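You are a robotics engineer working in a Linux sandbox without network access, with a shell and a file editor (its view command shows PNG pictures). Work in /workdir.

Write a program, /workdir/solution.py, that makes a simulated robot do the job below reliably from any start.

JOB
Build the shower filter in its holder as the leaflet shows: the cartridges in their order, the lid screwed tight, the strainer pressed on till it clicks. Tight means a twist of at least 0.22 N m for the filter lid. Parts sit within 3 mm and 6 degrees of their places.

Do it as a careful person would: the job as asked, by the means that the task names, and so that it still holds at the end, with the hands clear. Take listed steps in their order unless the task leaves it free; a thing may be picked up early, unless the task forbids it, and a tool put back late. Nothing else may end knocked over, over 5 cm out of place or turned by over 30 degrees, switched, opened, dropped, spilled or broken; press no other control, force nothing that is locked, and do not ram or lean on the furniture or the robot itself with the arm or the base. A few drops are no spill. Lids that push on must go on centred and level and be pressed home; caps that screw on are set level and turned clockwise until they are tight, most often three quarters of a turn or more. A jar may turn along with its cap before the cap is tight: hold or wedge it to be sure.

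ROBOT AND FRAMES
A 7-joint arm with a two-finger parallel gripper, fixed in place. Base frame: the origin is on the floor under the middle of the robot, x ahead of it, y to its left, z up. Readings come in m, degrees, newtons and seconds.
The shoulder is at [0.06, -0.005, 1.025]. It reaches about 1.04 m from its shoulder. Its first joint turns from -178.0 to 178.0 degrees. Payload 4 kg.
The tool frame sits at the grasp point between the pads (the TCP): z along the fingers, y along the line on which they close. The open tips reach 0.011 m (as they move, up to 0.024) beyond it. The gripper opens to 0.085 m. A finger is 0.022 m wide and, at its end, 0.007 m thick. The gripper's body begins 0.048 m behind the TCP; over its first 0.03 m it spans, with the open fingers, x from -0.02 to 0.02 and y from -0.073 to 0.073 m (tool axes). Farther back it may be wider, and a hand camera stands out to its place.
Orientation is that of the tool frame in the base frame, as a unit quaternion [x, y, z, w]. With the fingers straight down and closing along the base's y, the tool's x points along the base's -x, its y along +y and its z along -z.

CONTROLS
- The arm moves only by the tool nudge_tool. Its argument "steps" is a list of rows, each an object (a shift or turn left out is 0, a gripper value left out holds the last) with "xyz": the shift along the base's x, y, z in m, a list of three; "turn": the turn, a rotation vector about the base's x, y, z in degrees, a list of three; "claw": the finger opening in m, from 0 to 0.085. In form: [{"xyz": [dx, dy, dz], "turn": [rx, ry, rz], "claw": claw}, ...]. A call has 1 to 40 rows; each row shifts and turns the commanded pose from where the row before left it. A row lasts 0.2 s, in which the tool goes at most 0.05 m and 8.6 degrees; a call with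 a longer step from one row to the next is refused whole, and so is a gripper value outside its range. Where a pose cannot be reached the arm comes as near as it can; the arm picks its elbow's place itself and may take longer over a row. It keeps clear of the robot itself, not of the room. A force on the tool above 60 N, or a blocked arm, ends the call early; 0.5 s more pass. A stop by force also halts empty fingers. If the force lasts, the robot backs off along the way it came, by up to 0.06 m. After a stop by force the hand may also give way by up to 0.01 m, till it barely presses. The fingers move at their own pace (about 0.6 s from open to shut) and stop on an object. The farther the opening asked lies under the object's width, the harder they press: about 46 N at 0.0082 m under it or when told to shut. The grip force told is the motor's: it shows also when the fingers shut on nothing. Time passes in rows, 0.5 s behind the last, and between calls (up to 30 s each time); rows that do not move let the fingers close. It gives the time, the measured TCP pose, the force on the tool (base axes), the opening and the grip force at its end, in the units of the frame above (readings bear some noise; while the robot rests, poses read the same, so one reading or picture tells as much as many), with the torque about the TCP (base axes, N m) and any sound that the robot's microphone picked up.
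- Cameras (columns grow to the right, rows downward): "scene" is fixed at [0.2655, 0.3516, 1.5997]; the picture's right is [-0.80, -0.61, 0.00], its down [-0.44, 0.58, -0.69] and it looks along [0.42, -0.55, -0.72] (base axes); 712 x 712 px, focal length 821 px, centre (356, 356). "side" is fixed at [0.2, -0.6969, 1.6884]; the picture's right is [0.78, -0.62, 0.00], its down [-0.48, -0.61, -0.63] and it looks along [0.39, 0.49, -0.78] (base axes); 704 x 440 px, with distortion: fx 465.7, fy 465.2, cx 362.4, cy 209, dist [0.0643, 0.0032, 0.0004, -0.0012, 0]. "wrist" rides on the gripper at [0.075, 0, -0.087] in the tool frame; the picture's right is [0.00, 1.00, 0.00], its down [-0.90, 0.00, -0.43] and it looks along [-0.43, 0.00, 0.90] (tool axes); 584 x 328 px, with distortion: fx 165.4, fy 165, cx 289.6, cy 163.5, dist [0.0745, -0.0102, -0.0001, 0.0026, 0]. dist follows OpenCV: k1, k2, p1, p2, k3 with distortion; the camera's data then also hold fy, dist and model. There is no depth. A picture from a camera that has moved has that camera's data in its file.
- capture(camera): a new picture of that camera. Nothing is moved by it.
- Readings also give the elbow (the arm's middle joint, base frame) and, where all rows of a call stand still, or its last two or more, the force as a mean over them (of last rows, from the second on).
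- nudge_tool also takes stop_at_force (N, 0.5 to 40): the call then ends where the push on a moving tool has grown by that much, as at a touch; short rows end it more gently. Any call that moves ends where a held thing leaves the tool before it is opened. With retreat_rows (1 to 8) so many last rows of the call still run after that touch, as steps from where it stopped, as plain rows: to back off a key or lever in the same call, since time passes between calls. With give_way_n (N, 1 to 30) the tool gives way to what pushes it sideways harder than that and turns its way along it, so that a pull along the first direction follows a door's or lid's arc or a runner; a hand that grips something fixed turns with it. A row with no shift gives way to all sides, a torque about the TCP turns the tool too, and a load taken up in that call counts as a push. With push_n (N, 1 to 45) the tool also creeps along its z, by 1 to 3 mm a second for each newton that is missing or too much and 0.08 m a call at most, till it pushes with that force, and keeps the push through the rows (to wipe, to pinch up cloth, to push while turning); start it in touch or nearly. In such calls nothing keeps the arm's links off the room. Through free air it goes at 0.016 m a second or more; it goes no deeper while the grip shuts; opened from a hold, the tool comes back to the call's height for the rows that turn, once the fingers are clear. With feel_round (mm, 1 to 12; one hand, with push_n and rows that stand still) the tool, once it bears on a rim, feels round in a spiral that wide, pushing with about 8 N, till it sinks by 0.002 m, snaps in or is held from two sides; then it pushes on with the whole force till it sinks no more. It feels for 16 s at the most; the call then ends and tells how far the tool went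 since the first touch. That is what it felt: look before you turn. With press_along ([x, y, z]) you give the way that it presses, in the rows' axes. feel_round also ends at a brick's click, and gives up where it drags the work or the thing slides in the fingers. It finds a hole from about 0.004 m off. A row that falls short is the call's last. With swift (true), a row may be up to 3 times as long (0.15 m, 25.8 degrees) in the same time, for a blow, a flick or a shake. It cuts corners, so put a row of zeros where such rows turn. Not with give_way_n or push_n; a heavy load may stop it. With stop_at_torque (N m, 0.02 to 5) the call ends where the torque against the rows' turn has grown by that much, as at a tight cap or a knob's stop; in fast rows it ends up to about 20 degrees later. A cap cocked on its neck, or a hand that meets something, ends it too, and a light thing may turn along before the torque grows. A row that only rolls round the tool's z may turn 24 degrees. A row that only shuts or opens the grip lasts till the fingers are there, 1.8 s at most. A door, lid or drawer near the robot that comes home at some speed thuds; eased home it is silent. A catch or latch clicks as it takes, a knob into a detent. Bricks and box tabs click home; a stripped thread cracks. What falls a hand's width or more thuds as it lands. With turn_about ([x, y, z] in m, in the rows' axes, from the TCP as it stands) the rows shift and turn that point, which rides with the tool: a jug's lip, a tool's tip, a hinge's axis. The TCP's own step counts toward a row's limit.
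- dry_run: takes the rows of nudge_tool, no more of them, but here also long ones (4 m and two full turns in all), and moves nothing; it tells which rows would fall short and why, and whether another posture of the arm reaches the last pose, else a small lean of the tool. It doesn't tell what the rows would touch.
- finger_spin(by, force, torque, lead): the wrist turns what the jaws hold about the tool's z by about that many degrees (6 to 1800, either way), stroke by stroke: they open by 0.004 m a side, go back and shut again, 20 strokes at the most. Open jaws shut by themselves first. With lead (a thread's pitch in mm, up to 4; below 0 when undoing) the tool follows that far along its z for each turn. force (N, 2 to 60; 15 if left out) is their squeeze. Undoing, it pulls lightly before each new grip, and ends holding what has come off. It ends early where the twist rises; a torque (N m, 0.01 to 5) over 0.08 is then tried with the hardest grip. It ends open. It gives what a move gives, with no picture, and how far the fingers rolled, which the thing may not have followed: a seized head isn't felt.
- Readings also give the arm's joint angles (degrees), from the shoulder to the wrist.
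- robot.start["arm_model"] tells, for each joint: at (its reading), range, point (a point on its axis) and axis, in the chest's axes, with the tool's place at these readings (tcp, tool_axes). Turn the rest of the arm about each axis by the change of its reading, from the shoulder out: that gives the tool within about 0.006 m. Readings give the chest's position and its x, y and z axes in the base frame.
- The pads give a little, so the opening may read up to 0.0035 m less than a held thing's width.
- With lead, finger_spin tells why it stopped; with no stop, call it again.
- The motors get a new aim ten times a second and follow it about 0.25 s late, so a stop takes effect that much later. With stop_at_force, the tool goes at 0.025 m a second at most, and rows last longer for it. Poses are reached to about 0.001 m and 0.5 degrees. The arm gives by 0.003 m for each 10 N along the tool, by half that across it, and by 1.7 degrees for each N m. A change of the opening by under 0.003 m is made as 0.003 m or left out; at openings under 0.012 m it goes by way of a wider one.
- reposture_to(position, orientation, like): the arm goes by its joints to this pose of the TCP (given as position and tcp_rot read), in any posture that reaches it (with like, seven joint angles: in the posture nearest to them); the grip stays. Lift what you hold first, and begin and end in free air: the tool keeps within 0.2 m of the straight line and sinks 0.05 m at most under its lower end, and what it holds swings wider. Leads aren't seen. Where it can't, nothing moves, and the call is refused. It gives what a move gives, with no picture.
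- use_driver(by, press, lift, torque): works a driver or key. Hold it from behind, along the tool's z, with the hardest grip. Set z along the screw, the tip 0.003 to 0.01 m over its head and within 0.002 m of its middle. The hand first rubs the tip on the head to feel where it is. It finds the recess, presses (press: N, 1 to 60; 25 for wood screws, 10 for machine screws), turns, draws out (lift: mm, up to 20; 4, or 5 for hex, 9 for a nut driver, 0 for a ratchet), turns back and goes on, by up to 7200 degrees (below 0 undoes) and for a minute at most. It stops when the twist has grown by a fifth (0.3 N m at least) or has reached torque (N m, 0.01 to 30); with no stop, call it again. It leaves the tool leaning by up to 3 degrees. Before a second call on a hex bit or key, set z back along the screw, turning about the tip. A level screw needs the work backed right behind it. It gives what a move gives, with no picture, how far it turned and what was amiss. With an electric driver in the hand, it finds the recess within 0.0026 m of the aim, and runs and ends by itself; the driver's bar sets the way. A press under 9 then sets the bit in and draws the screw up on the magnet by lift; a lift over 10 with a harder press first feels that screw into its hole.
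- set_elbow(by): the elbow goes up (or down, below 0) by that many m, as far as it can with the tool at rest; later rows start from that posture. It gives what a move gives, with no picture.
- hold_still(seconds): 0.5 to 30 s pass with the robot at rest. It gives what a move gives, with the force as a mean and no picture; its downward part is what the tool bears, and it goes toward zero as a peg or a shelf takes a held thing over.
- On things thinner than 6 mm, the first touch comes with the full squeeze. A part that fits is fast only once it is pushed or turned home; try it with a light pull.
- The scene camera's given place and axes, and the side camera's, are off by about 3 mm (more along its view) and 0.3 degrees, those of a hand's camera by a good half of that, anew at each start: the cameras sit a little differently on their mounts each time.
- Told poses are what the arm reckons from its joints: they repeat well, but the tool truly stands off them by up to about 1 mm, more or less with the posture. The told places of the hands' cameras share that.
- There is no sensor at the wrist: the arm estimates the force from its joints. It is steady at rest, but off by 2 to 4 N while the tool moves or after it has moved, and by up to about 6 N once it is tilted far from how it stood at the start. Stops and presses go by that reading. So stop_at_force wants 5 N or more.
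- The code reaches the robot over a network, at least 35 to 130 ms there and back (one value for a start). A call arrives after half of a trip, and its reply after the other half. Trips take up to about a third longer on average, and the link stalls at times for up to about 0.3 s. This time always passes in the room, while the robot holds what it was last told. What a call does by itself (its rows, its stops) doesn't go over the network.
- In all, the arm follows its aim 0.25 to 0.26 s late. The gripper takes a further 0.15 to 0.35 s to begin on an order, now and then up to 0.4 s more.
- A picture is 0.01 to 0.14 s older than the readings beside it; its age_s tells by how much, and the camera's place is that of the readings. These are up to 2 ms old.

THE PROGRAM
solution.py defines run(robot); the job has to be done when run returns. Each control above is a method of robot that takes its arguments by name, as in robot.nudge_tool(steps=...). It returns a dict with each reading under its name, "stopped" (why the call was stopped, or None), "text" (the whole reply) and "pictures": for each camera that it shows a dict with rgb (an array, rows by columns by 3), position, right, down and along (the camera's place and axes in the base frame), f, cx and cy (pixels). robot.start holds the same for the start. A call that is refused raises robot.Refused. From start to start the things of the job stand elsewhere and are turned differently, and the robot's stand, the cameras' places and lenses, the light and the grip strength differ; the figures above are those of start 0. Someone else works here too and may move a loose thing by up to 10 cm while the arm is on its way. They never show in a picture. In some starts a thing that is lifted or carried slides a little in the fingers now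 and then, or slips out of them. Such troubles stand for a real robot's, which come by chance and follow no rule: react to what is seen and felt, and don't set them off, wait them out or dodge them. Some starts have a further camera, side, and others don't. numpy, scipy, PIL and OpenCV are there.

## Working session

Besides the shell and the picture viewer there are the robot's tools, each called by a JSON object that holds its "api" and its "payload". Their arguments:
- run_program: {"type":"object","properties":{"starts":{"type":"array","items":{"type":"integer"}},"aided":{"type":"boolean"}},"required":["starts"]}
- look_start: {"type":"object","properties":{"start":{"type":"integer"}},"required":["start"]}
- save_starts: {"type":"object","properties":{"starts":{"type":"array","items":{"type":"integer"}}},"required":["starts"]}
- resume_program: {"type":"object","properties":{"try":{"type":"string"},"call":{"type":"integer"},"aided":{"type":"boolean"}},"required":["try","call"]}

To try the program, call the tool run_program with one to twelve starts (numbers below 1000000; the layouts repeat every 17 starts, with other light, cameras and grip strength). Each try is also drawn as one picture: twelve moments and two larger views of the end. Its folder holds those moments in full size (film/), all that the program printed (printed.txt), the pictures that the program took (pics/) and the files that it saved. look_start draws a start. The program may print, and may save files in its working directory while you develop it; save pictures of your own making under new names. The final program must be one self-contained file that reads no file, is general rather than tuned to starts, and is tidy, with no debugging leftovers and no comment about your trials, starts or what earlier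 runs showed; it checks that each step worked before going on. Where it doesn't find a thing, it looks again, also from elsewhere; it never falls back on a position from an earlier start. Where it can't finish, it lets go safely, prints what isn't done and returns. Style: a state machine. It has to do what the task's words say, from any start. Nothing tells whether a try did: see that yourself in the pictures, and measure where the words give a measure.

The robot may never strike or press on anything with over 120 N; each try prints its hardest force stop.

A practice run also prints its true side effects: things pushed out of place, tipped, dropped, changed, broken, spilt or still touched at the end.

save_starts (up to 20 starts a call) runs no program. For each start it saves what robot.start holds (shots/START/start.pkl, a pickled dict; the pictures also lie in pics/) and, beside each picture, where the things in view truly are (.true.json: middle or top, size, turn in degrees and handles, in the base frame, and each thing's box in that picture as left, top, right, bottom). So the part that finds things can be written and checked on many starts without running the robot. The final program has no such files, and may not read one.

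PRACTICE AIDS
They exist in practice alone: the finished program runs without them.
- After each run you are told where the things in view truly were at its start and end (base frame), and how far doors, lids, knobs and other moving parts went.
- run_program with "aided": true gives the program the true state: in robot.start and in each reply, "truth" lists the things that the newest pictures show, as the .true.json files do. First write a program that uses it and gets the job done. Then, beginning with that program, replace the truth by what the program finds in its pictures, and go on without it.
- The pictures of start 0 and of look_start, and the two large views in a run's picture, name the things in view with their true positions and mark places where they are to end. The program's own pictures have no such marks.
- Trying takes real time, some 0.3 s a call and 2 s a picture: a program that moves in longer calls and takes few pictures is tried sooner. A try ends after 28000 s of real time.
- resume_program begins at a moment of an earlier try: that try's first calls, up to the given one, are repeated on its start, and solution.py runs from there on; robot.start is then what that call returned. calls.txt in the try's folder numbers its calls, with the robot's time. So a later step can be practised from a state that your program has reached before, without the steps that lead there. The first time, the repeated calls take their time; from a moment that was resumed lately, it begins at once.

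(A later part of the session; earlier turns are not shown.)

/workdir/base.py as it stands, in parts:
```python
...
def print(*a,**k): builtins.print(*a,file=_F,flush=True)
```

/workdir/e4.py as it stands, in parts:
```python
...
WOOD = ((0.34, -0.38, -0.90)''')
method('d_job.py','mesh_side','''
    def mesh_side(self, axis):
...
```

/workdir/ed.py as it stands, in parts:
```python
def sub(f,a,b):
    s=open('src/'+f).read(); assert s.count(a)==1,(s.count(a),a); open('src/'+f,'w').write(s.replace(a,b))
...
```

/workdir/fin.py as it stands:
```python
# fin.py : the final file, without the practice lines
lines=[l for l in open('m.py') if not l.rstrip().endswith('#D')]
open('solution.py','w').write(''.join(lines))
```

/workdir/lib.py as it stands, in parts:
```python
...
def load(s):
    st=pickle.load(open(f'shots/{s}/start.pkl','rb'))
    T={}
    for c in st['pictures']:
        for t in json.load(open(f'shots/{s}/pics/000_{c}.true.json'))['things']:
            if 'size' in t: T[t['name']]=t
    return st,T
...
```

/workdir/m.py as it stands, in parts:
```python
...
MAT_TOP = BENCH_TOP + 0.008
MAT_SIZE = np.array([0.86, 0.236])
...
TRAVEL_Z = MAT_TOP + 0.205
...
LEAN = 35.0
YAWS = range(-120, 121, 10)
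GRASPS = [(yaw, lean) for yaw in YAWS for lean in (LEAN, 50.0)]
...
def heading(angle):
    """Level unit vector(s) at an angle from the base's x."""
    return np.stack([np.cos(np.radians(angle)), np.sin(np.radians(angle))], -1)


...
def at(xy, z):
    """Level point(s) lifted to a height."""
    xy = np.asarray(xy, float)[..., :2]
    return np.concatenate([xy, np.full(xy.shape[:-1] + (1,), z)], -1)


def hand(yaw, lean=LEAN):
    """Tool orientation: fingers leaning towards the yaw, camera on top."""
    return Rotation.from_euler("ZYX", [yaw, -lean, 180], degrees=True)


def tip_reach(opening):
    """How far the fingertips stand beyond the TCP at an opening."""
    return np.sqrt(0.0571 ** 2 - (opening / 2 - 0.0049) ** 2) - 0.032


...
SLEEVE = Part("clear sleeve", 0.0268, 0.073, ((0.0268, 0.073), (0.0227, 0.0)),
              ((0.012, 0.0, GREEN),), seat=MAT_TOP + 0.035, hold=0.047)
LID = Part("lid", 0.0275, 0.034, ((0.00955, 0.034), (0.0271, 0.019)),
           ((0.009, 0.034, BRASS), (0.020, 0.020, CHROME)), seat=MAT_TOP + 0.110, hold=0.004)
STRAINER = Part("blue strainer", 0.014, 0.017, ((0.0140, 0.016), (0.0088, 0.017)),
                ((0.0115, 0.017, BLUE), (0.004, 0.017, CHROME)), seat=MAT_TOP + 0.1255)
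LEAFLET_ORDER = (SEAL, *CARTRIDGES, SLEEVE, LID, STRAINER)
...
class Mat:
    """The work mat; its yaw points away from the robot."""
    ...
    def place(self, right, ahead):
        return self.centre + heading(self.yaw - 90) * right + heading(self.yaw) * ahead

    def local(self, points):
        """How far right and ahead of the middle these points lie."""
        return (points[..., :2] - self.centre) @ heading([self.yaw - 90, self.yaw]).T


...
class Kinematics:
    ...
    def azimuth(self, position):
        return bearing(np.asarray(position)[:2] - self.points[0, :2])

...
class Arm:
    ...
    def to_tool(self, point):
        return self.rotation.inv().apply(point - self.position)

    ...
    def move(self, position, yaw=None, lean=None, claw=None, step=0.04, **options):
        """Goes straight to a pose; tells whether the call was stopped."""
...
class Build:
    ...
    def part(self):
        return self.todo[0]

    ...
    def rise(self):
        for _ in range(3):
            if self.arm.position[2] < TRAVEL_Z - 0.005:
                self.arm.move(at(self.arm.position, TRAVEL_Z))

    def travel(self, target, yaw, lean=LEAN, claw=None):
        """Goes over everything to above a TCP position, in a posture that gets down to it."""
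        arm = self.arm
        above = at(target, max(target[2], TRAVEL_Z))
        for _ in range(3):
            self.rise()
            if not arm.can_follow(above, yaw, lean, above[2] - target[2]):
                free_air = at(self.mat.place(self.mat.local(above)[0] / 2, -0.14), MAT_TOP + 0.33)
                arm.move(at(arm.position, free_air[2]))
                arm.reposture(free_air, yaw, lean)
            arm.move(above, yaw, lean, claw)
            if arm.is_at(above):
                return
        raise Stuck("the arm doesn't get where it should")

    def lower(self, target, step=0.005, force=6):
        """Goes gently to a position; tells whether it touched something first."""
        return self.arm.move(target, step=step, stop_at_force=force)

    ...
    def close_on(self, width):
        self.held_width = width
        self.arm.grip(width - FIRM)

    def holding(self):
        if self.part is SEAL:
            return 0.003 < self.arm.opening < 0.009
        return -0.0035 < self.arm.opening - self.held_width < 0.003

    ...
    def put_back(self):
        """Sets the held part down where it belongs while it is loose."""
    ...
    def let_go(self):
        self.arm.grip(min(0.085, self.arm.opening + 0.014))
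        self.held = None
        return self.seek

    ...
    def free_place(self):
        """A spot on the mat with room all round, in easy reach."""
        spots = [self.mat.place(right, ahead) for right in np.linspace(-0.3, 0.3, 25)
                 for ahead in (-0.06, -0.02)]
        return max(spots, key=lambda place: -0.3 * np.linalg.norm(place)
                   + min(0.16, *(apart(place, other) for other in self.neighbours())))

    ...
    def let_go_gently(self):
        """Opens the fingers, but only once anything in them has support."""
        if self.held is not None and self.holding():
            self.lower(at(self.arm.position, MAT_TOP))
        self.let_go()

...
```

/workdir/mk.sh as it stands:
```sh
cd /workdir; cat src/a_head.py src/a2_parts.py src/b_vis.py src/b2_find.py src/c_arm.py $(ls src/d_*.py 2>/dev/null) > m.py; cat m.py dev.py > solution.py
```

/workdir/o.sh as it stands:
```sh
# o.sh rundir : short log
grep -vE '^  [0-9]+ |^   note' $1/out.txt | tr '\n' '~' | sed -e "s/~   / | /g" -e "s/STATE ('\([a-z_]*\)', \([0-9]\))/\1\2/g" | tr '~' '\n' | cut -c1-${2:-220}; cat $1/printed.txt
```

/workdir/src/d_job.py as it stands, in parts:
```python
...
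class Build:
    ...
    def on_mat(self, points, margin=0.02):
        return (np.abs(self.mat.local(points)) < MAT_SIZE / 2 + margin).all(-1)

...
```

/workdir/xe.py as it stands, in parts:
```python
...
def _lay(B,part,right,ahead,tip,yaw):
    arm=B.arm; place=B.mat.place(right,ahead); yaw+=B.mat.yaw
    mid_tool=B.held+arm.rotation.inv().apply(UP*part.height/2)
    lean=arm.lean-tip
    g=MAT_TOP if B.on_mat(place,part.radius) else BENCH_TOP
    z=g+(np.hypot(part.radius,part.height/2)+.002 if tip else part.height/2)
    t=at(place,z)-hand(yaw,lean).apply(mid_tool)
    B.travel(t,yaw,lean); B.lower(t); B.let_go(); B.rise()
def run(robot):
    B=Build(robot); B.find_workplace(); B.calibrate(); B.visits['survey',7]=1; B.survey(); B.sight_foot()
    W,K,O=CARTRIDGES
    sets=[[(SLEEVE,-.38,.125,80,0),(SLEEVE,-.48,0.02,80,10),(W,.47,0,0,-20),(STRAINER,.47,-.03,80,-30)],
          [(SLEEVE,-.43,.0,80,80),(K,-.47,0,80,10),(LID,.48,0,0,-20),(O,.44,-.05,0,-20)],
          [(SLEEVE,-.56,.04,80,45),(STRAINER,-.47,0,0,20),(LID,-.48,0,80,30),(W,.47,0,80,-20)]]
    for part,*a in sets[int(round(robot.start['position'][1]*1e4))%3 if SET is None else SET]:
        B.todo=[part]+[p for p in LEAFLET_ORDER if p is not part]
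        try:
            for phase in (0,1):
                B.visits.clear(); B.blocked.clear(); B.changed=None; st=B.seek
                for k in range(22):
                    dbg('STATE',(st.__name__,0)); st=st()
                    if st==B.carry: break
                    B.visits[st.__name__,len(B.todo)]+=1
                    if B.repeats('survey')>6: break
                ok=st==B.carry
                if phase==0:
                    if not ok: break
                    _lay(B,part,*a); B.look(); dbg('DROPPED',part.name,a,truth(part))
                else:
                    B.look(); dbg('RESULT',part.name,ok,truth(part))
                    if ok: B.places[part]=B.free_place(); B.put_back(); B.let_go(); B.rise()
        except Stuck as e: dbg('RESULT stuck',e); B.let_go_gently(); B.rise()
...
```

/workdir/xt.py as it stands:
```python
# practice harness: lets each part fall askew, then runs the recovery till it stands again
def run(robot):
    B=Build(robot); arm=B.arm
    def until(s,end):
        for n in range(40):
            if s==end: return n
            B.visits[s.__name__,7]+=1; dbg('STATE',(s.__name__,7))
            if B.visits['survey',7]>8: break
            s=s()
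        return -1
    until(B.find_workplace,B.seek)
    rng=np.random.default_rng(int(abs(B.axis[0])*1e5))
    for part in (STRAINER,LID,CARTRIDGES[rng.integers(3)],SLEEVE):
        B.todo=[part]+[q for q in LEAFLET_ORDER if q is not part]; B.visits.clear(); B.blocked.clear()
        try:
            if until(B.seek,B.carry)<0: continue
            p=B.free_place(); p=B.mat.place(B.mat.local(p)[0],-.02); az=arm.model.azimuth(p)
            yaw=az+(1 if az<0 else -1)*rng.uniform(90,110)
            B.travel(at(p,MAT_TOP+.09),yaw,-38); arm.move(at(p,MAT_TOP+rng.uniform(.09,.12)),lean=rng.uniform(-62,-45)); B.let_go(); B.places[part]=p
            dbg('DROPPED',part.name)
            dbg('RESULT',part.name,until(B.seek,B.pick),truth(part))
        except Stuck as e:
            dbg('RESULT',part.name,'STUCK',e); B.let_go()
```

```bash
cd /workdir && grep -B9 -A4 -m1 'RESULT stuck' runs/051_start5/out.txt | sed -e 's/F \[.*M \[[^]]*\]//' | cut -c1-200; echo; cat runs/04[05]_*/out.txt runs/050_*/out.txt | grep -E 'reposture t|reposture_to REFUSED' | awk '{print $2}' | sort | uniq -c; ls -d runs/04[05]_* runs/050_* | wc -l; grep -n "def _\|lean" xt.py | head -20
```

```text
  48 _lay/travel/reposture t 70.3 [0.4201, 0.0754, 1.1881]  w 0.0525 45.0 J [11, 8, 0, 71, 0, 100, -9] 
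  49 _lay/travel/reposture/move t 71.9 [0.4198, 0.0766, 1.164]  w 0.0525 44.8 J [3, 23, -10, 59, 0, 117, -12]  out of reach, approached as far as the arm can=row 4 (row 4: joint 6 at its end (1 is at 
  50 _lay/travel/move t 72.8 [0.4271, 0.0818, 1.161]  w 0.0525 45.0 J [0, 25, -19, 58, 2, 117, -15]  out of reach, approached as far as the arm can=row 2 (row 2: joint 6 at its end (1 is at the should
  51 _lay/travel/can_follow dry_run {'stopped': None, 'text': 'would fall short: row 2, 3, 4, 5, 6, 7, 8, 9, 10, 11, 12, 13, 14, 15, 16, 17, 18, 19, 20, 21, 22, 23, 24, 25, 26, 27, 28, 29, 30, 31, 32,
  52 _lay/travel/move t 78.5 [0.4163, 0.0765, 1.1448]  w 0.0525 45.0 J [-9, 27, -29, 60, 1, 117, -18] 
  53 reposture_to REFUSED it found no way there; nothing moved
  54 _lay/travel/reposture t 80.6 [0.4196, 0.0762, 1.1889]  w 0.0525 44.9 J [10, 8, -1, 71, 0, 100, -10] 
  55 _lay/travel/reposture/move t 82.1 [0.4204, 0.0762, 1.1639]  w 0.0525 44.7 J [2, 23, -11, 59, 0, 117, -12]  out of reach, approached as far as the arm can=row 4 (row 4: joint 6 at its end (1 is at
  56 _lay/travel/move t 83.1 [0.4276, 0.0815, 1.1608]  w 0.0525 45.0 J [0, 25, -19, 58, 2, 117, -15]  out of reach, approached as far as the arm can=row 2 (row 2: joint 6 at its end (1 is at the shoul
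RESULT stuck the arm doesn't get where it should
  57 let_go_gently/lower/move t 91.7 [0.4278, 0.0817, 1.0134]  w 0.0525 45.2 J [0, 34, -17, 73, 2, 102, -14] 
  58 let_go_gently/lower/move t 100.2 [0.4274, 0.0815, 0.8648]  w 0.0525 45.1 J [0, 52, -16, 75, 4, 93, -14] 
  59 let_go_gently/lower/move t 103.3 [0.4275, 0.0816, 0.8291]  w 0.0525 44.8 J [0, 57, -15, 74, 4, 92, -14] stopped in row 12: the force on the tool changed by as much as was asked; the commanded po
  60 let_go_gently/let_go/grip t 104.4 [0.4275, 0.0817, 0.829]  w 0.0663 0.1 J [1, 57, -15, 73, 4, 93, -14]  heard=thud

     21 find_workplace/reposture
      4 pick/travel/reposture
      1 seek/view_place/travel/reposture
21
19:            B.travel(at(p,MAT_TOP+.09),yaw,-38); arm.move(at(p,MAT_TOP+rng.uniform(.09,.12)),lean=rng.uniform(-62,-45)); B.let_go(); B.places[part]=p
```

```bash
cd /workdir && python3 - <<'E'
from ed import sub
f='d_job.py'
sub(f,'''                free_air = at(self.mat.place(self.mat.local(above)[0] / 2, -0.14), MAT_TOP + 0.33)
''','''                ahead = -0.14 if self.held is None else -0.03
                free_air = at(self.mat.place(self.mat.local(above)[0] / 2, ahead), MAT_TOP + 0.33)
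''')
sub(f,'''        """Opens the fingers, but only once anything in them has support."""
        if self.held is not None and self.holding():
''','''        """Opens the fingers, but only once anything in them rests on the mat."""
        if self.held is not None and self.holding():
            self.rise()
            self.arm.move(at(self.free_place(), TRAVEL_Z))
''')
s=open('xe.py').read()
s=s.replace("                B.visits.clear();","                GRASPS[:]=[(y,l) for y in YAWS for l in ((50.,) if phase==0 and a[2] else (LEAN,50.))]\n                B.visits.clear();")
s=s.replace("(SLEEVE,-.43,.0,80,80)","(SLEEVE,-.43,.0,80,70)")
open('xe.py','w').write(s)
E
sh mk.sh; cat m.py xe.py dev.py > solution.py
```

```text
(no output)
```

{"api": "run_program", "payload": {"starts": [5,4,2], "aided": true}}

```text
start 5: the program ran to its end; ended at 359 s after 216 calls; force stops 0; side effects: none; picture: runs/052_start5/film.png
truly, at the start (base frame, m): red seal middle [0.615, 0.044, 0.819], turned -88.0 degrees; white filter cartridge middle [0.504, -0.242, 0.818], turned -59.0 degrees; black filter cartridge middle [0.462, -0.015, 0.818], turned -169.0 degrees; orange filter cartridge middle [0.57, -0.519, 0.818], turned -17.0 degrees; clear sleeve middle [0.495, 0.083, 0.844], turned -25.0 degrees; filter lid middle [0.51, -0.342, 0.825], turned -73.0 degrees; blue strainer middle [0.505, -0.148, 0.816], turned -172.0 degrees; filter foot middle [0.58, -0.107, 0.868], turned -88.0 degrees; filter work board middle [0.565, -0.108, 0.812], turned -88.0 degrees
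truly, at the end (base frame, m): red seal middle [0.615, 0.044, 0.819], turned -88.0 degrees; white filter cartridge middle [0.489, 0.239, 0.818], turned 108.0 degrees; black filter cartridge middle [0.462, -0.015, 0.818], turned -169.0 degrees; orange filter cartridge middle [0.57, -0.519, 0.818], turned -17.0 degrees; clear sleeve middle [0.469, 0.163, 0.834], turned 102.0 degrees; filter lid middle [0.51, -0.342, 0.825], turned -73.0 degrees; blue strainer middle [0.494, -0.27, 0.822], turned 62.0 degrees; filter foot middle [0.58, -0.107, 0.868], turned -88.0 degrees; filter work board middle [0.565, -0.108, 0.812], turned -88.0 degrees; dabber dish middle [0.75, -0.387, 0.89], slid to -0.0 (shut 0.0, open 0.004); polish remover dabber middle [0.75, -0.387, 0.841], turned -88.0 degrees; filter leaflet middle [0.783, -0.1, 0.933], turned -88.0 degrees; nail care drawer middle [0.676, -0.203, 0.659], slid to 0.0 (shut 0.0, open 0.425); gel polish pot middle [0.754, -0.497, 0.811], turned -88.0 degrees; nail gel brush middle [0.812, -0.455, 0.805], turned 7.0 degrees; press-on nail stand middle [0.757, -0.597, 0.809], turned -88.0 degrees
truly, parts that move: dabber dish slides from 0 (shut) to 4 (open) mm: -0 at the start, -0 to -0 on the way, -0 at the end; nail care drawer slides from 0 (shut) to 425 (open) mm: 0 at the start, 0 to 0 on the way, 0 at the end; roller set lid turns from 0 (shut) to 92 (open) degrees: -0 at the start, -0 to -0 on the way, -0 at the end; makeup drawer slides from 0 (shut) to 425 (open) mm: 0 at the start, 0 to 0 on the way, 0 at the end; first aid drawer slides from 0 (shut) to 425 (open) mm: 0 at the start, 0 to 0 on the way, 0 at the end; makeup mirror head turns from 0 (shut) to 40 (open) degrees: 0 at the start, 0 to 0 on the way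, 0 at the end; mirror light button slides from 0 (shut) to 2 (open) mm: -0 at the start, -0 to -0 on the way, -0 at the end; hair styling drawer slides from 0 (shut) to 425 (open) mm: 0 at the start, 0 to 0 on the way, 0 at the end

start 4: the program ran to its end; ended at 425 s after 244 calls; force stops 0; side effects: none; picture: runs/052_start4/film.png
truly, at the start (base frame, m): red seal middle [0.574, -0.068, 0.819], turned -94.0 degrees; white filter cartridge middle [0.562, -0.557, 0.818], turned 15.0 degrees; black filter cartridge middle [0.481, 0.14, 0.818], turned 133.0 degrees; orange filter cartridge middle [0.475, -0.416, 0.818], turned -11.0 degrees; clear sleeve middle [0.452, -0.102, 0.844], turned -134.0 degrees; filter lid middle [0.398, -0.518, 0.825], turned 96.0 degrees; blue strainer middle [0.494, -0.541, 0.816], turned -111.0 degrees; filter foot middle [0.525, -0.215, 0.868], turned -94.0 degrees; filter work board middle [0.51, -0.214, 0.812], turned -94.0 degrees
truly, at the end (base frame, m): red seal middle [0.574, -0.068, 0.819], turned -94.0 degrees; white filter cartridge middle [0.562, -0.557, 0.818], turned 15.0 degrees; black filter cartridge middle [0.46, 0.059, 0.828], turned -85.0 degrees; orange filter cartridge middle [0.443, -0.364, 0.818], turned -41.0 degrees; clear sleeve middle [0.452, -0.01, 0.834], turned 158.0 degrees; filter lid middle [0.465, 0.013, 0.877], turned 71.0 degrees; blue strainer middle [0.494, -0.541, 0.816], turned -111.0 degrees; filter foot middle [0.525, -0.215, 0.868], turned -94.0 degrees; filter work board middle [0.51, -0.214, 0.812], turned -94.0 degrees; dabber dish middle [0.667, -0.51, 0.89], slid to -0.0 (shut 0.0, open 0.004); polish remover dabber middle [0.667, -0.51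, 0.841], turned -94.0 degrees; filter leaflet middle [0.728, -0.228, 0.933], turned -94.0 degrees; gel pot lid middle [0.66, -0.62, 0.827], turned -94.0 degrees; nail care drawer middle [0.611, -0.321, 0.659], slid to 0.0 (shut 0.0, open 0.425); gel polish pot middle [0.66, -0.62, 0.811], turned -94.0 degrees; wax warmer dial middle [0.811, -0.379, 0.841], turned to 0.0 degrees (shut 0.0, open 140.0)
truly, parts that move: dabber dish slides from 0 (shut) to 4 (open) mm: -0 at the start, -0 to -0 on the way, -0 at the end; nail care drawer slides from 0 (shut) to 425 (open) mm: 0 at the start, 0 to 0 on the way, 0 at the end; wax warmer dial turns from 0 (shut) to 140 (open) degrees: 0 at the start, 0 to 0 on the way, 0 at the end; makeup drawer slides from 0 (shut) to 425 (open) mm: 0 at the start, 0 to 0 on the way, 0 at the end

start 2: the program ran to its end; ended at 355 s after 216 calls; force stops 0; side effects: none; picture: runs/052_start2/film.png
truly, at the start (base frame, m): red seal middle [0.628, 0.018, 0.819], turned -95.0 degrees; white filter cartridge middle [0.448, -0.251, 0.818], turned 9.0 degrees; black filter cartridge middle [0.555, -0.032, 0.818], turned 116.0 degrees; orange filter cartridge middle [0.534, -0.434, 0.818], turned 97.0 degrees; clear sleeve middle [0.672, 0.17, 0.844], turned 146.0 degrees; filter lid middle [0.547, -0.349, 0.825], turned 159.0 degrees; blue strainer middle [0.555, -0.516, 0.816], turned 53.0 degrees; filter foot middle [0.575, -0.127, 0.868], turned -95.0 degrees; filter work board middle [0.56, -0.126, 0.812], turned -95.0 degrees; spare toothbrush head middle [0.749, 0.128, 0.838], turned -95.0 degrees; spare toothbrush head middle [0.752, 0.158, 0.838], turned -95.0 degrees
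truly, at the end (base frame, m): red seal middle [0.628, 0.018, 0.819], turned -95.0 degrees; white filter cartridge middle [0.485, -0.213, 0.828], turned -119.0 degrees; black filter cartridge middle [0.555, -0.032, 0.818], turned 116.0 degrees; orange filter cartridge middle [0.534, -0.434, 0.818], turned 97.0 degrees; clear sleeve middle [0.507, 0.139, 0.834], turned 129.0 degrees; filter lid middle [0.495, -0.165, 0.835], turned -59.0 degrees; blue strainer middle [0.55, 0.115, 0.822], turned 39.0 degrees; filter foot middle [0.575, -0.127, 0.868], turned -95.0 degrees; filter work board middle [0.56, -0.126, 0.812], turned -95.0 degrees; filter leaflet middle [0.778, -0.146, 0.933], turned -95.0 degrees; dabber dish middle [0.71, -0.426, 0.89], slid to -0.0 (shut 0.0, open 0.004); polish remover dabber middle [0.71, -0.426, 0.841], turned -95.0 degrees; nail care drawer middle [0.659, -0.235, 0.659], slid to 0.0 (shut 0.0, open 0.425); wax warmer dial middle [0.857, -0.298, 0.841], turned to 0.0 degrees (shut 0.0, open 140.0); gel pot lid middle [0.7, -0.535, 0.827], turned -95.0 degrees; gel polish pot middle [0.7, -0.535, 0.811], turned -95.0 degrees
truly, parts that move: dabber dish slides from 0 (shut) to 4 (open) mm: -0 at the start, -0 to -0 on the way, -0 at the end; nail care drawer slides from 0 (shut) to 425 (open) mm: 0 at the start, 0 to 0 on the way, 0 at the end; wax warmer dial turns from 0 (shut) to 140 (open) degrees: 0 at the start, 0 to 0 on the way, 0 at the end; sanitizer start button slides from 0 (shut) to 2 (open) mm: -0 at the start, -0 to -0 on the way, -0 at the end; makeup drawer slides from 0 (shut) to 425 (open) mm: 0 at the start, 0 to 0 on the way, 0 at the end
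```

```bash
cd /workdir && cp final_v2.py solution.py; for d in runs/052_*; do echo == $d; sh o.sh $d 250 | grep -E 'DROPPED|RESULT|fallen|set_down' | cut -c1-150; done
```

```text
== runs/052_start2
RESULT stuck the arm doesn't get where it should
DROPPED blue strainer [-0.47, 0, 0, 20] TRUE [0.604, 0.341] z0.800 tilt 0 yaw 58.0
survey0 | fallen? 0.0 [0.6018 0.2836] [90, 90] TRUE [0.604, 0.341] z0.800 tilt 0 yaw 58.0
survey0 | fallen? 0.0 [0.6032 0.2835] [90, 90] TRUE [0.604, 0.341] z0.800 tilt 0 yaw 58.0
RESULT blue strainer True TRUE [0.604, 0.341] z0.800 tilt 0 yaw 58.0
RESULT stuck the arm doesn't get where it should
RESULT stuck the arm doesn't get where it should
== runs/052_start4
RESULT stuck the arm doesn't get where it should
RESULT stuck the arm doesn't get where it should
DROPPED lid [0.48, 0, 0, -20] TRUE [0.48, -0.696] z0.800 tilt 0 yaw 72.0
survey0 | fallen? 0.3 [ 0.4536 -0.0036] [90, 330] TRUE [0.48, -0.696] z0.800 tilt 0 yaw 72.0
sight_fallen0 | lies 0.39 [0.4561 0.0004] 90 340 TRUE [0.48, -0.696] z0.800 tilt 0 yaw 72.0
take_fallen0 | plan (340, (90, 10, 10)) 21.5
survey0 | fallen? 0.25 [ 0.4563 -0.0198] [90, 150] TRUE [0.48, -0.696] z0.800 tilt 0 yaw 72.0
sight_fallen0 | lies 0.35 [ 0.4521 -0.0064] 90 336 TRUE [0.48, -0.696] z0.800 tilt 0 yaw 72.0
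take_fallen0 | plan (336, (270, 10, 10)) 21.1
RESULT lid True TRUE [0.48, -0.696] z0.800 tilt 0 yaw 72.0
DROPPED orange cartridge [0.44, -0.05, 0, -20] TRUE [0.432, -0.655] z0.798 tilt 15 yaw -33.0
RESULT orange cartridge True TRUE [0.434, -0.656] z0.799 tilt 12 yaw -37.0
== runs/052_start5
RESULT stuck the arm doesn't get where it should
RESULT stuck the arm doesn't get where it should
DROPPED white cartridge [0.47, 0, 0, -20] TRUE [0.584, -0.577] z0.800 tilt 0 yaw -88.0
survey0 | fallen? 0.21 [ 0.6863 -0.3479] [90, 45] TRUE [0.584, -0.577] z0.800 tilt 0 yaw -88.0
survey0 | fallen? 0.15 [0.5147 0.0334] [90, 45] TRUE [0.584, -0.577] z0.800 tilt 0 yaw -88.0
RESULT white cartridge True TRUE [0.583, -0.578] z0.800 tilt 0 yaw -88.0
RESULT stuck the arm doesn't get where it should
```

```bash
cd /workdir && python3 - <<'E'
s=open('xe.py').read()
s=s.replace("                GRASPS[:]=[(y,l) for y in YAWS for l in ((50.,) if phase==0 and a[2] else (LEAN,50.))]\n","")
s=s.replace("""    mid_tool=B.held""","""    if tip:
        p=B.places[part]=B.free_place(); B.put_back(); B.let_go(); y=arm.model.azimuth(p); w=2*part.radius
        t=at(p-.002*heading(y),MAT_TOP+max(.0115,part.height/2-.008))-hand(y,-28).apply([0,0,tip_reach(w)])
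        B.travel(t,y,-28,claw=w+.016); B.lower(t); B.close_on(w); B.held=arm.to_tool(at(p,MAT_TOP))
    mid_tool=B.held""").replace("lean=arm.lean-tip","lean=arm.lean+tip")
s=s.replace("np.hypot(part.radius,part.height/2)+.002","part.radius+.1*part.height+.002")
s=s.replace("""(W,.47,0,0,-20),(STRAINER""","(STRAINER").replace(",(LID,.48,0,0,-20),(O,.44,-.05,0,-20)",",(O,.46,.05,80,-20)").replace("(STRAINER,-.47,0,0,20),","")
open('xe.py','w').write(s)
E
cat m.py xe.py dev.py > solution.py
```

```text
(no output)
```

{"api": "run_program", "payload": {"starts": [5,4,2], "aided": true}}

```text
start 5: the program ran to its end; ended at 723 s after 409 calls; force stops 0; side effects: none; picture: runs/053_start5/film.png
truly, at the start (base frame, m): red seal middle [0.615, 0.044, 0.819], turned -88.0 degrees; white filter cartridge middle [0.504, -0.242, 0.818], turned -59.0 degrees; black filter cartridge middle [0.462, -0.015, 0.818], turned -169.0 degrees; orange filter cartridge middle [0.57, -0.519, 0.818], turned -17.0 degrees; clear sleeve middle [0.495, 0.083, 0.844], turned -25.0 degrees; filter lid middle [0.51, -0.342, 0.825], turned -73.0 degrees; blue strainer middle [0.505, -0.148, 0.816], turned -172.0 degrees; filter foot middle [0.58, -0.107, 0.868], turned -88.0 degrees; filter work board middle [0.565, -0.108, 0.812], turned -88.0 degrees
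truly, at the end (base frame, m): red seal middle [0.615, 0.044, 0.819], turned -88.0 degrees; white filter cartridge middle [0.504, -0.242, 0.818], turned -59.0 degrees; black filter cartridge middle [0.462, -0.015, 0.818], turned -169.0 degrees; orange filter cartridge middle [0.57, -0.519, 0.818], turned -17.0 degrees; clear sleeve middle [0.494, 0.164, 0.844], turned 135.0 degrees; filter lid middle [0.51, -0.342, 0.825], turned -73.0 degrees; blue strainer middle [0.544, 0.151, 0.822], turned -134.0 degrees; spare toothbrush head middle [0.721, 0.198, 0.838], turned -88.0 degrees; spare toothbrush head middle [0.722, 0.168, 0.838], turned -88.0 degrees; tweezers middle [0.728, 0.274, 0.803], turned -8.0 degrees; filter foot middle [0.58, -0.107, 0.868], turned -88.0 degrees; filter work board middle [0.565, -0.108, 0.812], turned -88.0 degrees; pacifier middle [0.725, 0.383, 0.823], turned -88.0 degrees; eyelash curler middle [0.794, 0.26, 0.803], turned 10.0 degrees; makeup drawer middle [0.659, 0.309, 0.659], slid to 0.0 (shut 0.0, open 0.425)
truly, parts that move: dabber dish slides from 0 (shut) to 4 (open) mm: -0 at the start, -0 to -0 on the way, -0 at the end; nail care drawer slides from 0 (shut) to 425 (open) mm: 0 at the start, 0 to 0 on the way, 0 at the end; roller set lid turns from 0 (shut) to 92 (open) degrees: -0 at the start, -0 to -0 on the way, -0 at the end; makeup drawer slides from 0 (shut) to 425 (open) mm: 0 at the start, 0 to 0 on the way, 0 at the end; sanitizer start button slides from 0 (shut) to 2 (open) mm: -0 at the start, -0 to -0 on the way, -0 at the end; sanitizer box lid turns from 0 (shut) to 100 (open) degrees: -0 at the start, -0 to -0 on the way, -0 at the end; hair styling drawer slides from 0 (shut) to 425 (open) mm: 0 at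 the start, 0 to 0 on the way, 0 at the end; first aid drawer slides from 0 (shut) to 425 (open) mm: 0 at the start, 0 to 0 on the way, 0 at the end

start 4: the program ran to its end; ended at 517 s after 275 calls; force stops 0; side effects: none; picture: runs/053_start4/film.png
truly, at the start (base frame, m): red seal middle [0.574, -0.068, 0.819], turned -94.0 degrees; white filter cartridge middle [0.562, -0.557, 0.818], turned 15.0 degrees; black filter cartridge middle [0.481, 0.14, 0.818], turned 133.0 degrees; orange filter cartridge middle [0.475, -0.416, 0.818], turned -11.0 degrees; clear sleeve middle [0.452, -0.102, 0.844], turned -134.0 degrees; filter lid middle [0.398, -0.518, 0.825], turned 96.0 degrees; blue strainer middle [0.494, -0.541, 0.816], turned -111.0 degrees; filter foot middle [0.525, -0.215, 0.868], turned -94.0 degrees; filter work board middle [0.51, -0.214, 0.812], turned -94.0 degrees
truly, at the end (base frame, m): red seal middle [0.574, -0.068, 0.819], turned -94.0 degrees; white filter cartridge middle [0.562, -0.557, 0.818], turned 15.0 degrees; black filter cartridge middle [0.458, -0.114, 0.818], turned 71.0 degrees; orange filter cartridge middle [0.441, -0.361, 0.818], turned -13.0 degrees; clear sleeve middle [0.466, 0.014, 0.844], turned -51.0 degrees; filter lid middle [0.398, -0.518, 0.825], turned 96.0 degrees; blue strainer middle [0.494, -0.541, 0.816], turned -111.0 degrees; filter foot middle [0.525, -0.215, 0.868], turned -94.0 degrees; filter work board middle [0.51, -0.214, 0.812], turned -94.0 degrees; dabber dish middle [0.667, -0.51, 0.89], slid to -0.0 (shut 0.0, open 0.004); filter leaflet middle [0.728, -0.228, 0.933], turned -94.0 degrees; polish remover dabber middle [0.667, -0.51, 0.841], turned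 -94.0 degrees
truly, parts that move: dabber dish slides from 0 (shut) to 4 (open) mm: -0 at the start, -0 to -0 on the way, -0 at the end; nail care drawer slides from 0 (shut) to 425 (open) mm: 0 at the start, 0 to 0 on the way, 0 at the end; wax warmer dial turns from 0 (shut) to 140 (open) degrees: 0 at the start, 0 to 0 on the way, 0 at the end; makeup drawer slides from 0 (shut) to 425 (open) mm: 0 at the start, 0 to 0 on the way, 0 at the end

start 2: the program ran to its end; ended at 533 s after 277 calls; force stops 0; side effects: none; picture: runs/053_start2/film.png
truly, at the start (base frame, m): red seal middle [0.628, 0.018, 0.819], turned -95.0 degrees; white filter cartridge middle [0.448, -0.251, 0.818], turned 9.0 degrees; black filter cartridge middle [0.555, -0.032, 0.818], turned 116.0 degrees; orange filter cartridge middle [0.534, -0.434, 0.818], turned 97.0 degrees; clear sleeve middle [0.672, 0.17, 0.844], turned 146.0 degrees; filter lid middle [0.547, -0.349, 0.825], turned 159.0 degrees; blue strainer middle [0.555, -0.516, 0.816], turned 53.0 degrees; filter foot middle [0.575, -0.127, 0.868], turned -95.0 degrees; filter work board middle [0.56, -0.126, 0.812], turned -95.0 degrees; spare toothbrush head middle [0.749, 0.128, 0.838], turned -95.0 degrees; spare toothbrush head middle [0.752, 0.158, 0.838], turned -95.0 degrees
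truly, at the end (base frame, m): red seal middle [0.628, 0.018, 0.819], turned -95.0 degrees; white filter cartridge middle [0.487, -0.27, 0.818], turned 10.0 degrees; black filter cartridge middle [0.555, -0.032, 0.818], turned 116.0 degrees; orange filter cartridge middle [0.534, -0.434, 0.818], turned 97.0 degrees; clear sleeve middle [0.526, 0.154, 0.844], turned 141.0 degrees; filter lid middle [0.566, 0.328, 0.828], turned -45.0 degrees; blue strainer middle [0.555, -0.516, 0.816], turned 53.0 degrees; filter foot middle [0.575, -0.127, 0.868], turned -95.0 degrees; filter work board middle [0.56, -0.126, 0.812], turned -95.0 degrees; dabber dish middle [0.71, -0.426, 0.89], slid to -0.0 (shut 0.0, open 0.004); filter leaflet middle [0.778, -0.146, 0.933], turned -95.0 degrees; polish remover dabber middle [0.71, -0.426, 0.841], turned -95.0 degrees; gel pot lid middle [0.7, -0.535, 0.827], turned -95.0 degrees; nail care drawer middle [0.659, -0.235, 0.659], slid to 0.0 (shut 0.0, open 0.425); gel polish pot middle [0.7, -0.535, 0.811], turned -95.0 degrees; wax warmer dial middle [0.857, -0.298, 0.841], turned to 0.0 degrees (shut 0.0, open 140.0)
truly, parts that move: dabber dish slides from 0 (shut) to 4 (open) mm: -0 at the start, -0 to -0 on the way, -0 at the end; nail care drawer slides from 0 (shut) to 425 (open) mm: 0 at the start, 0 to 0 on the way, 0 at the end; wax warmer dial turns from 0 (shut) to 140 (open) degrees: 0 at the start, 0 to 0 on the way, 0 at the end; sanitizer start button slides from 0 (shut) to 2 (open) mm: -0 at the start, -0 to -0 on the way, -0 at the end; makeup drawer slides from 0 (shut) to 425 (open) mm: 0 at the start, 0 to 0 on the way, 0 at the end
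```

```bash
cd /workdir && cp final_v2.py solution.py; for d in runs/053_*; do echo == $d; sh o.sh $d 250 | grep -E 'DROPPED|RESULT|fallen|set_down' | cut -c1-130; done
```

```text
== runs/053_start2
DROPPED clear sleeve [-0.56, 0.04, 80, 45] TRUE [0.552, 0.083] z0.808 tilt 0 yaw 140.0
RESULT clear sleeve True TRUE [0.552, 0.083] z0.808 tilt 0 yaw 140.0
DROPPED lid [-0.48, 0, 80, 30] TRUE [0.554, 0.339] z0.782 tilt 141 yaw 57.0
survey0 | fallen? 0.17 [ 0.673  -0.1379] [142, 180] TRUE [0.554, 0.339] z0.782 tilt 141 yaw 57.0
survey0 | fallen? 0.25 [0.5108 0.0321] [90, 120] TRUE [0.554, 0.339] z0.782 tilt 141 yaw 57.0
sight_fallen0 | lies 0.0 [0.5304 0.0127] 142 92 TRUE [0.554, 0.339] z0.782 tilt 141 yaw 57.0
survey0 | fallen? 0.43 [0.5547 0.3309] [142, 0] TRUE [0.554, 0.339] z0.782 tilt 141 yaw 57.0
sight_fallen0 | lies 0.37 [0.5355 0.3374] 142 180 TRUE [0.554, 0.339] z0.782 tilt 141 yaw 57.0
take_fallen0 | plan (180, (180, 55, -35)) 28.8
survey0 | fallen? 0.45 [0.5684 0.3285] [142, 45] TRUE [0.563, 0.333] z0.787 tilt 141 yaw 42.0
sight_fallen0 | lies 0.39 [0.5639 0.3334] 142 48 TRUE [0.563, 0.333] z0.787 tilt 141 yaw 42.0
take_fallen0 | plan (48, (270, 10, 10)) 21.9
set_down0 | plan -120 45.9 | turned [-0.5848 -0.3421 -3.7089] 0.0228
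survey0 | fallen? 0.21 [0.7326 0.1476] [90, 105] TRUE [0.566, 0.328] z0.797 tilt 90 yaw -45.0
survey0 | fallen? 0.25 [0.5122 0.0321] [90, 120] TRUE [0.566, 0.328] z0.797 tilt 90 yaw -45.0
sight_fallen0 | lies 0.0 [0.529  0.0126] 142 72 TRUE [0.566, 0.328] z0.797 tilt 90 yaw -45.0
survey0 | fallen? 0.2 [0.7354 0.1446] [90, 255] TRUE [0.566, 0.328] z0.797 tilt 90 yaw -45.0
RESULT lid False TRUE [0.566, 0.328] z0.797 tilt 90 yaw -45.0
RESULT stuck the arm doesn't get where it should
== runs/053_start4
DROPPED clear sleeve [-0.43, 0.0, 80, 70] TRUE [0.54, 0.208] z0.796 tilt 89 yaw -25.0
survey0 | fallen? 0.31 [0.5411 0.2073] [90, 60] TRUE [0.54, 0.208] z0.796 tilt 89 yaw -25.0
sight_fallen0 | lies 0.36 [0.542  0.2068] 90 64 TRUE [0.54, 0.208] z0.796 tilt 89 yaw -25.0
take_fallen0 | plan (244, (0, -35, 55)) 27.9
set_down0 | plan -90 20.8 | turned [-0.9754 -0.6996  0.391 ] 0.0536
RESULT clear sleeve True TRUE [0.464, 0.011] z0.808 tilt 0 yaw -51.0
DROPPED black cartridge [-0.47, 0, 80, 10] TRUE [0.537, 0.259] z0.794 tilt 90 yaw 97.0
survey0 | fallen? 0.03 [ 0.3833 -0.4659] [90, 0] TRUE [0.537, 0.259] z0.794 tilt 90 yaw 97.0
survey0 | fallen? 0.36 [ 0.4391 -0.2338] [90, 75] TRUE [0.537, 0.259] z0.794 tilt 90 yaw 97.0
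sight_fallen0 | lies 0.0 [ 0.4579 -0.2366] 90 64 TRUE [0.537, 0.259] z0.794 tilt 90 yaw 97.0
survey0 | fallen? 0.45 [0.5322 0.2508] [90, 0] TRUE [0.537, 0.259] z0.794 tilt 90 yaw 97.0
sight_fallen0 | lies 0.57 [0.5372 0.2585] 90 8 TRUE [0.537, 0.259] z0.794 tilt 90 yaw 97.0
take_fallen0 | plan (8, (0, 10, 10)) 22.1
set_down0 | plan -120 49.1 | turned [-0.5552  0.4062  0.03  ] 0.042
survey0 | fallen? 0.64 [ 0.4591 -0.1118] [90, 60] TRUE [0.458, -0.112] z0.802 tilt 90 yaw -30.0
sight_fallen0 | lies 0.54 [ 0.459  -0.1133] 90 60 TRUE [0.458, -0.112] z0.802 tilt 90 yaw -30.0
take_fallen0 | plan (240, (0, -35, 55)) 28.1
set_down0 | plan 60 17.9 | turned [ 0.626  -0.0971  0.3625] 0.0416
RESULT black cartridge True TRUE [0.458, -0.112] z0.808 tilt 179 yaw 71.0
RESULT stuck the arm doesn't get where it should
== runs/053_start5
DROPPED clear sleeve [-0.38, 0.125, 80, 0] TRUE [0.681, 0.27] z0.791 tilt 79 yaw -84.0
survey0 | fallen? 0.21 [0.6534 0.2679] [90, 0] TRUE [0.681, 0.27] z0.791 tilt 79 yaw -84.0
survey0 | fallen? 0.17 [0.6577 0.2751] [90, 165] TRUE [0.681, 0.27] z0.791 tilt 79 yaw -84.0
survey0 | fallen? 0.29 [0.6787 0.268 ] [90, 0] TRUE [0.681, 0.27] z0.791 tilt 79 yaw -84.0
sight_fallen0 | lies 0.34 [0.6833 0.2713] 90 0 TRUE [0.681, 0.27] z0.791 tilt 79 yaw -84.0
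take_fallen0 | plan (180, (180, 55, -35)) 12.9
set_down0 | plan -60 21.6 | turned [0.2831 1.2677 1.8642] 0.0535
RESULT clear sleeve True TRUE [0.496, 0.167] z0.808 tilt 0 yaw -124.0
DROPPED clear sleeve [-0.48, 0.02, 80, 10] TRUE [0.574, 0.37] z0.793 tilt 90 yaw -79.0
survey0 | fallen? 0.15 [ 0.6771 -0.2829] [90, 105] TRUE [0.574, 0.37] z0.793 tilt 90 yaw -79.0
survey0 | fallen? 0.11 [0.6622 0.0768] [90, 135] TRUE [0.574, 0.37] z0.793 tilt 90 yaw -79.0
survey0 | fallen? 0.57 [0.5716 0.3617] [90, 15] TRUE [0.574, 0.37] z0.793 tilt 90 yaw -79.0
sight_fallen0 | lies 0.47 [0.5736 0.3705] 90 8 TRUE [0.574, 0.37] z0.793 tilt 90 yaw -79.0
take_fallen0 | plan (188, (180, 55, -35)) 28.6
set_down0 | plan -60 21.6 | turned [0.2779 1.2133 0.126 ] 0.0531
RESULT clear sleeve True TRUE [0.496, 0.166] z0.808 tilt 0 yaw 138.0
DROPPED blue strainer [0.47, -0.03, 80, -30] TRUE [0.55, -0.582] z0.797 tilt 90 yaw 61.0
survey0 | fallen? 0.0 [ 0.5502 -0.4858] [90, 30] TRUE [0.55, -0.582] z0.797 tilt 90 yaw 61.0
survey0 | fallen? 0.0 [ 0.5405 -0.534 ] [90, 120] TRUE [0.55, -0.582] z0.797 tilt 90 yaw 61.0
survey0 | fallen? 0.46 [ 0.5494 -0.5769] [90, 60] TRUE [0.55, -0.582] z0.797 tilt 90 yaw 61.0
sight_fallen0 | lies 0.62 [ 0.5516 -0.5829] 90 148 TRUE [0.55, -0.582] z0.797 tilt 90 yaw 61.0 | end 148 [[[ 0.1236  0.2163 -0.450
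take_fallen0 | plan (148, (180, 35, 35)) 15.6
set_down0 | plan 70 49.7 | turned [1.0103 0.0607 1.0342] 0.0277
survey0 | fallen? 0.57 [0.5032 0.0624] [90, 75] TRUE [0.502, 0.062] z0.805 tilt 90 yaw 162.0
sight_fallen0 | lies 0.63 [0.5039 0.0631] 90 76 TRUE [0.502, 0.062] z0.805 tilt 90 yaw 162.0 | end 256 [[[-0.0142  0.2288 -0.4347]
take_fallen0 | plan (256, (0, -35, 55)) 28.2
set_down0 | plan 90 18.6 | turned [-0.1671 -0.2269 -2.0447] 0.0175
survey0 | fallen? 0.54 [0.5473 0.1496] [90, 45] TRUE [0.544, 0.151] z0.802 tilt 89 yaw -134.0
sight_fallen0 | lies 0.67 [0.5442 0.152 ] 90 136 TRUE [0.544, 0.151] z0.802 tilt 89 yaw -134.0 | end 136 [[[ 0.1446  0.0838 -0.200
take_fallen0 | plan (136, (180, 10, 10)) 8.3
survey0 | fallen? 0.65 [0.546  0.1527] [90, 135] TRUE [0.544, 0.151] z0.802 tilt 89 yaw -134.0
sight_fallen0 | lies 0.67 [0.5453 0.152 ] 90 140 TRUE [0.544, 0.151] z0.802 tilt 89 yaw -134.0 | end 140 [[[ 0.1587  0.1115 -0.167
RESULT blue strainer False TRUE [0.544, 0.151] z0.802 tilt 89 yaw -134.0
```

```bash
cd /workdir && python3 - <<'E'
import re,glob,pickle
from lib import load
exec(open('m.py').read())
names=[p.name for p in LEAFLET_ORDER]
m=[]
for f in sorted(glob.glob('runs/0[345]*/log.pkl')):
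    try: L=pickle.load(open(f,'rb'))
    except Exception: continue
    if len(L)<9 or 'filter work board' not in L[8][1]['truth']: continue
    T=L[8][1]['truth']; b=T['filter work board']
    g=re.findall(r'Mat\(centre=array\(\[([^\]]*)\]\), yaw=([-0-9.e]+)',open(f.replace('log.pkl','out.txt')).read())
    if not g: continue
    est=Mat(np.array(eval(g[0][0])),float(g[0][1]))
    ins=min((float((MAT_SIZE/2-np.abs(est.local(np.array(t['centre'])))).min()),n) for n,t in T.items() if n.replace('filter ','') in names)
    m.append((round(ins[0],3),ins[1],f[5:17],(est.local(np.array(b['centre']))*1000).round().tolist()))
print(len(m)); print(sorted(m)[:6]); print(np.abs([x[3] for x in m]).max(0))
E
sh mk.sh && python3 fin.py && diff final_v2.py solution.py | grep '^>' | cut -c3-; awk 'length>100' solution.py; python3 -m pyflakes solution.py 2>&1 | head; grep -n "dbg\|truth" solution.py; wc -l solution.py
```

```text
77
[(0.002, 'black filter cartridge', '031_start10/', [3.0, 2.0]), (0.008, 'black filter cartridge', '035_start112', [4.0, -2.0]), (0.009, 'blue strainer', '032_start13/', [0.0, -1.0]), (0.009, 'blue strainer', '050_start404', [2.0, -0.0]), (0.01, 'blue strainer', '040_start302', [2.0, -0.0]), (0.01, 'blue strainer', '046_start200', [1.0, -0.0])]
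[5. 4.]
from scipy.interpolate import RegularGridInterpolator
BENCH_TOP = 0.800
MAT_TOP = BENCH_TOP + 0.008
def changed_area(mat, earlier, later):
    """A test for points on and round the mat: whether their colour differs
    between two rounds of views from the same places."""
    rights, aheads = np.arange(-0.65, 0.65, 0.003), np.arange(-0.11, 0.16, 0.003)
    grid = at(mat.place(rights[:, None, None], aheads[:, None]), MAT_TOP + 0.012)
    change = 0
    for before, now in zip(earlier, later):
        shift = np.nan_to_num(np.log(now.sample(grid) / before.sample(grid)) @ TONES[:, :2])
        near = np.linalg.norm(grid - now.origin, axis=2) < 0.52
        change = np.maximum(change, near * np.linalg.norm(cv2.blur(shift, (5, 5)), axis=2))
    change_at = RegularGridInterpolator((rights, aheads), change, "nearest", bounds_error=False)
    return lambda points: change_at(mat.local(points)) > 0.06


    finds = [(0, near, 0, 0)]
    for tilt in body.tilts if inside.any() else ():
        self.first_views = None
        self.changed = None     # once a part is lost: where the bench differs from those views
    def ground(self, place):
        return MAT_TOP if self.on_mat(place, 0.005) else BENCH_TOP

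    def in_bounds(self, points, margin=0.02):
        """On the mat or, once a part is lost, where something new shows beside it."""
        return self.on_mat(points, margin) | (self.changed(points) if self.changed else False)

        """Where a rigid part may stand: clear of the filter and of the seal."""
        return self.in_bounds(points) & np.all(clear, 0)
        """Where the next part may lie: clear of all the other things."""
        return (self.in_bounds(points, -0.005) & (room > self.part.radius + 0.018)
        """Tells whether the next part shows fallen over, and notes its place."""
        finds = []
        for tile in itertools.product(np.linspace(-0.6, 0.6, 13), (-0.08, 0.015, 0.11)):
            reach = max(0.25, min(apart(view.origin, near) for view in views))
                      for view in views if apart(view.origin, near) <= reach]
                ahead = -0.14 if self.held is None else -0.03
                free_air = at(self.mat.place(self.mat.local(above)[0] / 2, ahead), MAT_TOP + 0.33)
        """Looks along the whole mat; every second time from other places."""
        for right in np.linspace(0.3, -0.3, (4, 5, 4, 6)[again % 4]):
        self.first_views = self.first_views or views
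        if again and again % 2 == 0:
            self.changed = changed_area(self.mat, self.first_views, views)
            self.stand = at(place, self.ground(place))
        if base <= MAT_TOP:
            place = self.places[self.part]
            target = at(place, self.ground(place)) - hand(*self.grasp).apply(self.held)
        ground = self.ground(before)
        middle = before + (ground - MAT_TOP) * UP
        target = middle + tips - hand(yaw, lean).apply([0, 0, tip_reach(width)])
        self.held, self.grasp = arm.to_tool(at(middle, ground)), (yaw, lean)
        self.landing = after, arm.to_tool(middle), side, new_lean
        self.changed = None
        """Opens the fingers, but only once anything in them rests on the mat."""
            self.rise()
            self.arm.move(at(self.free_place(), TRAVEL_Z))
python3.13: No module named pyflakes
1416 solution.py
```

```bash
cd /workdir && python3 - <<'E'
from ed import sub
sub('d_job.py','self.on_mat(place, 0.005) else','self.on_mat(place, 0.01) else')
sub('b2_find.py','''    finds = [(0, near, 0, 0)]
    for tilt in body.tilts if inside.any() else ():
''','''    if not inside.any():
        return 0, near, None, None
    finds = []
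    for tilt in body.tilts:
''')
E
sh mk.sh && python3 t8.py | grep -A1 fallen && python3 fin.py && python3 -m py_compile solution.py && cp solution.py final_v3.py && grep -c "dbg\|truth" solution.py
```

```text
   fallen? 0.31 [0.68659448 0.29596374] [90, 165] 
True 3.2151527404785156
--
   fallen? 0.33 [0.68809225 0.29744627] [90, 165] 
True 4.407954216003418
0
```

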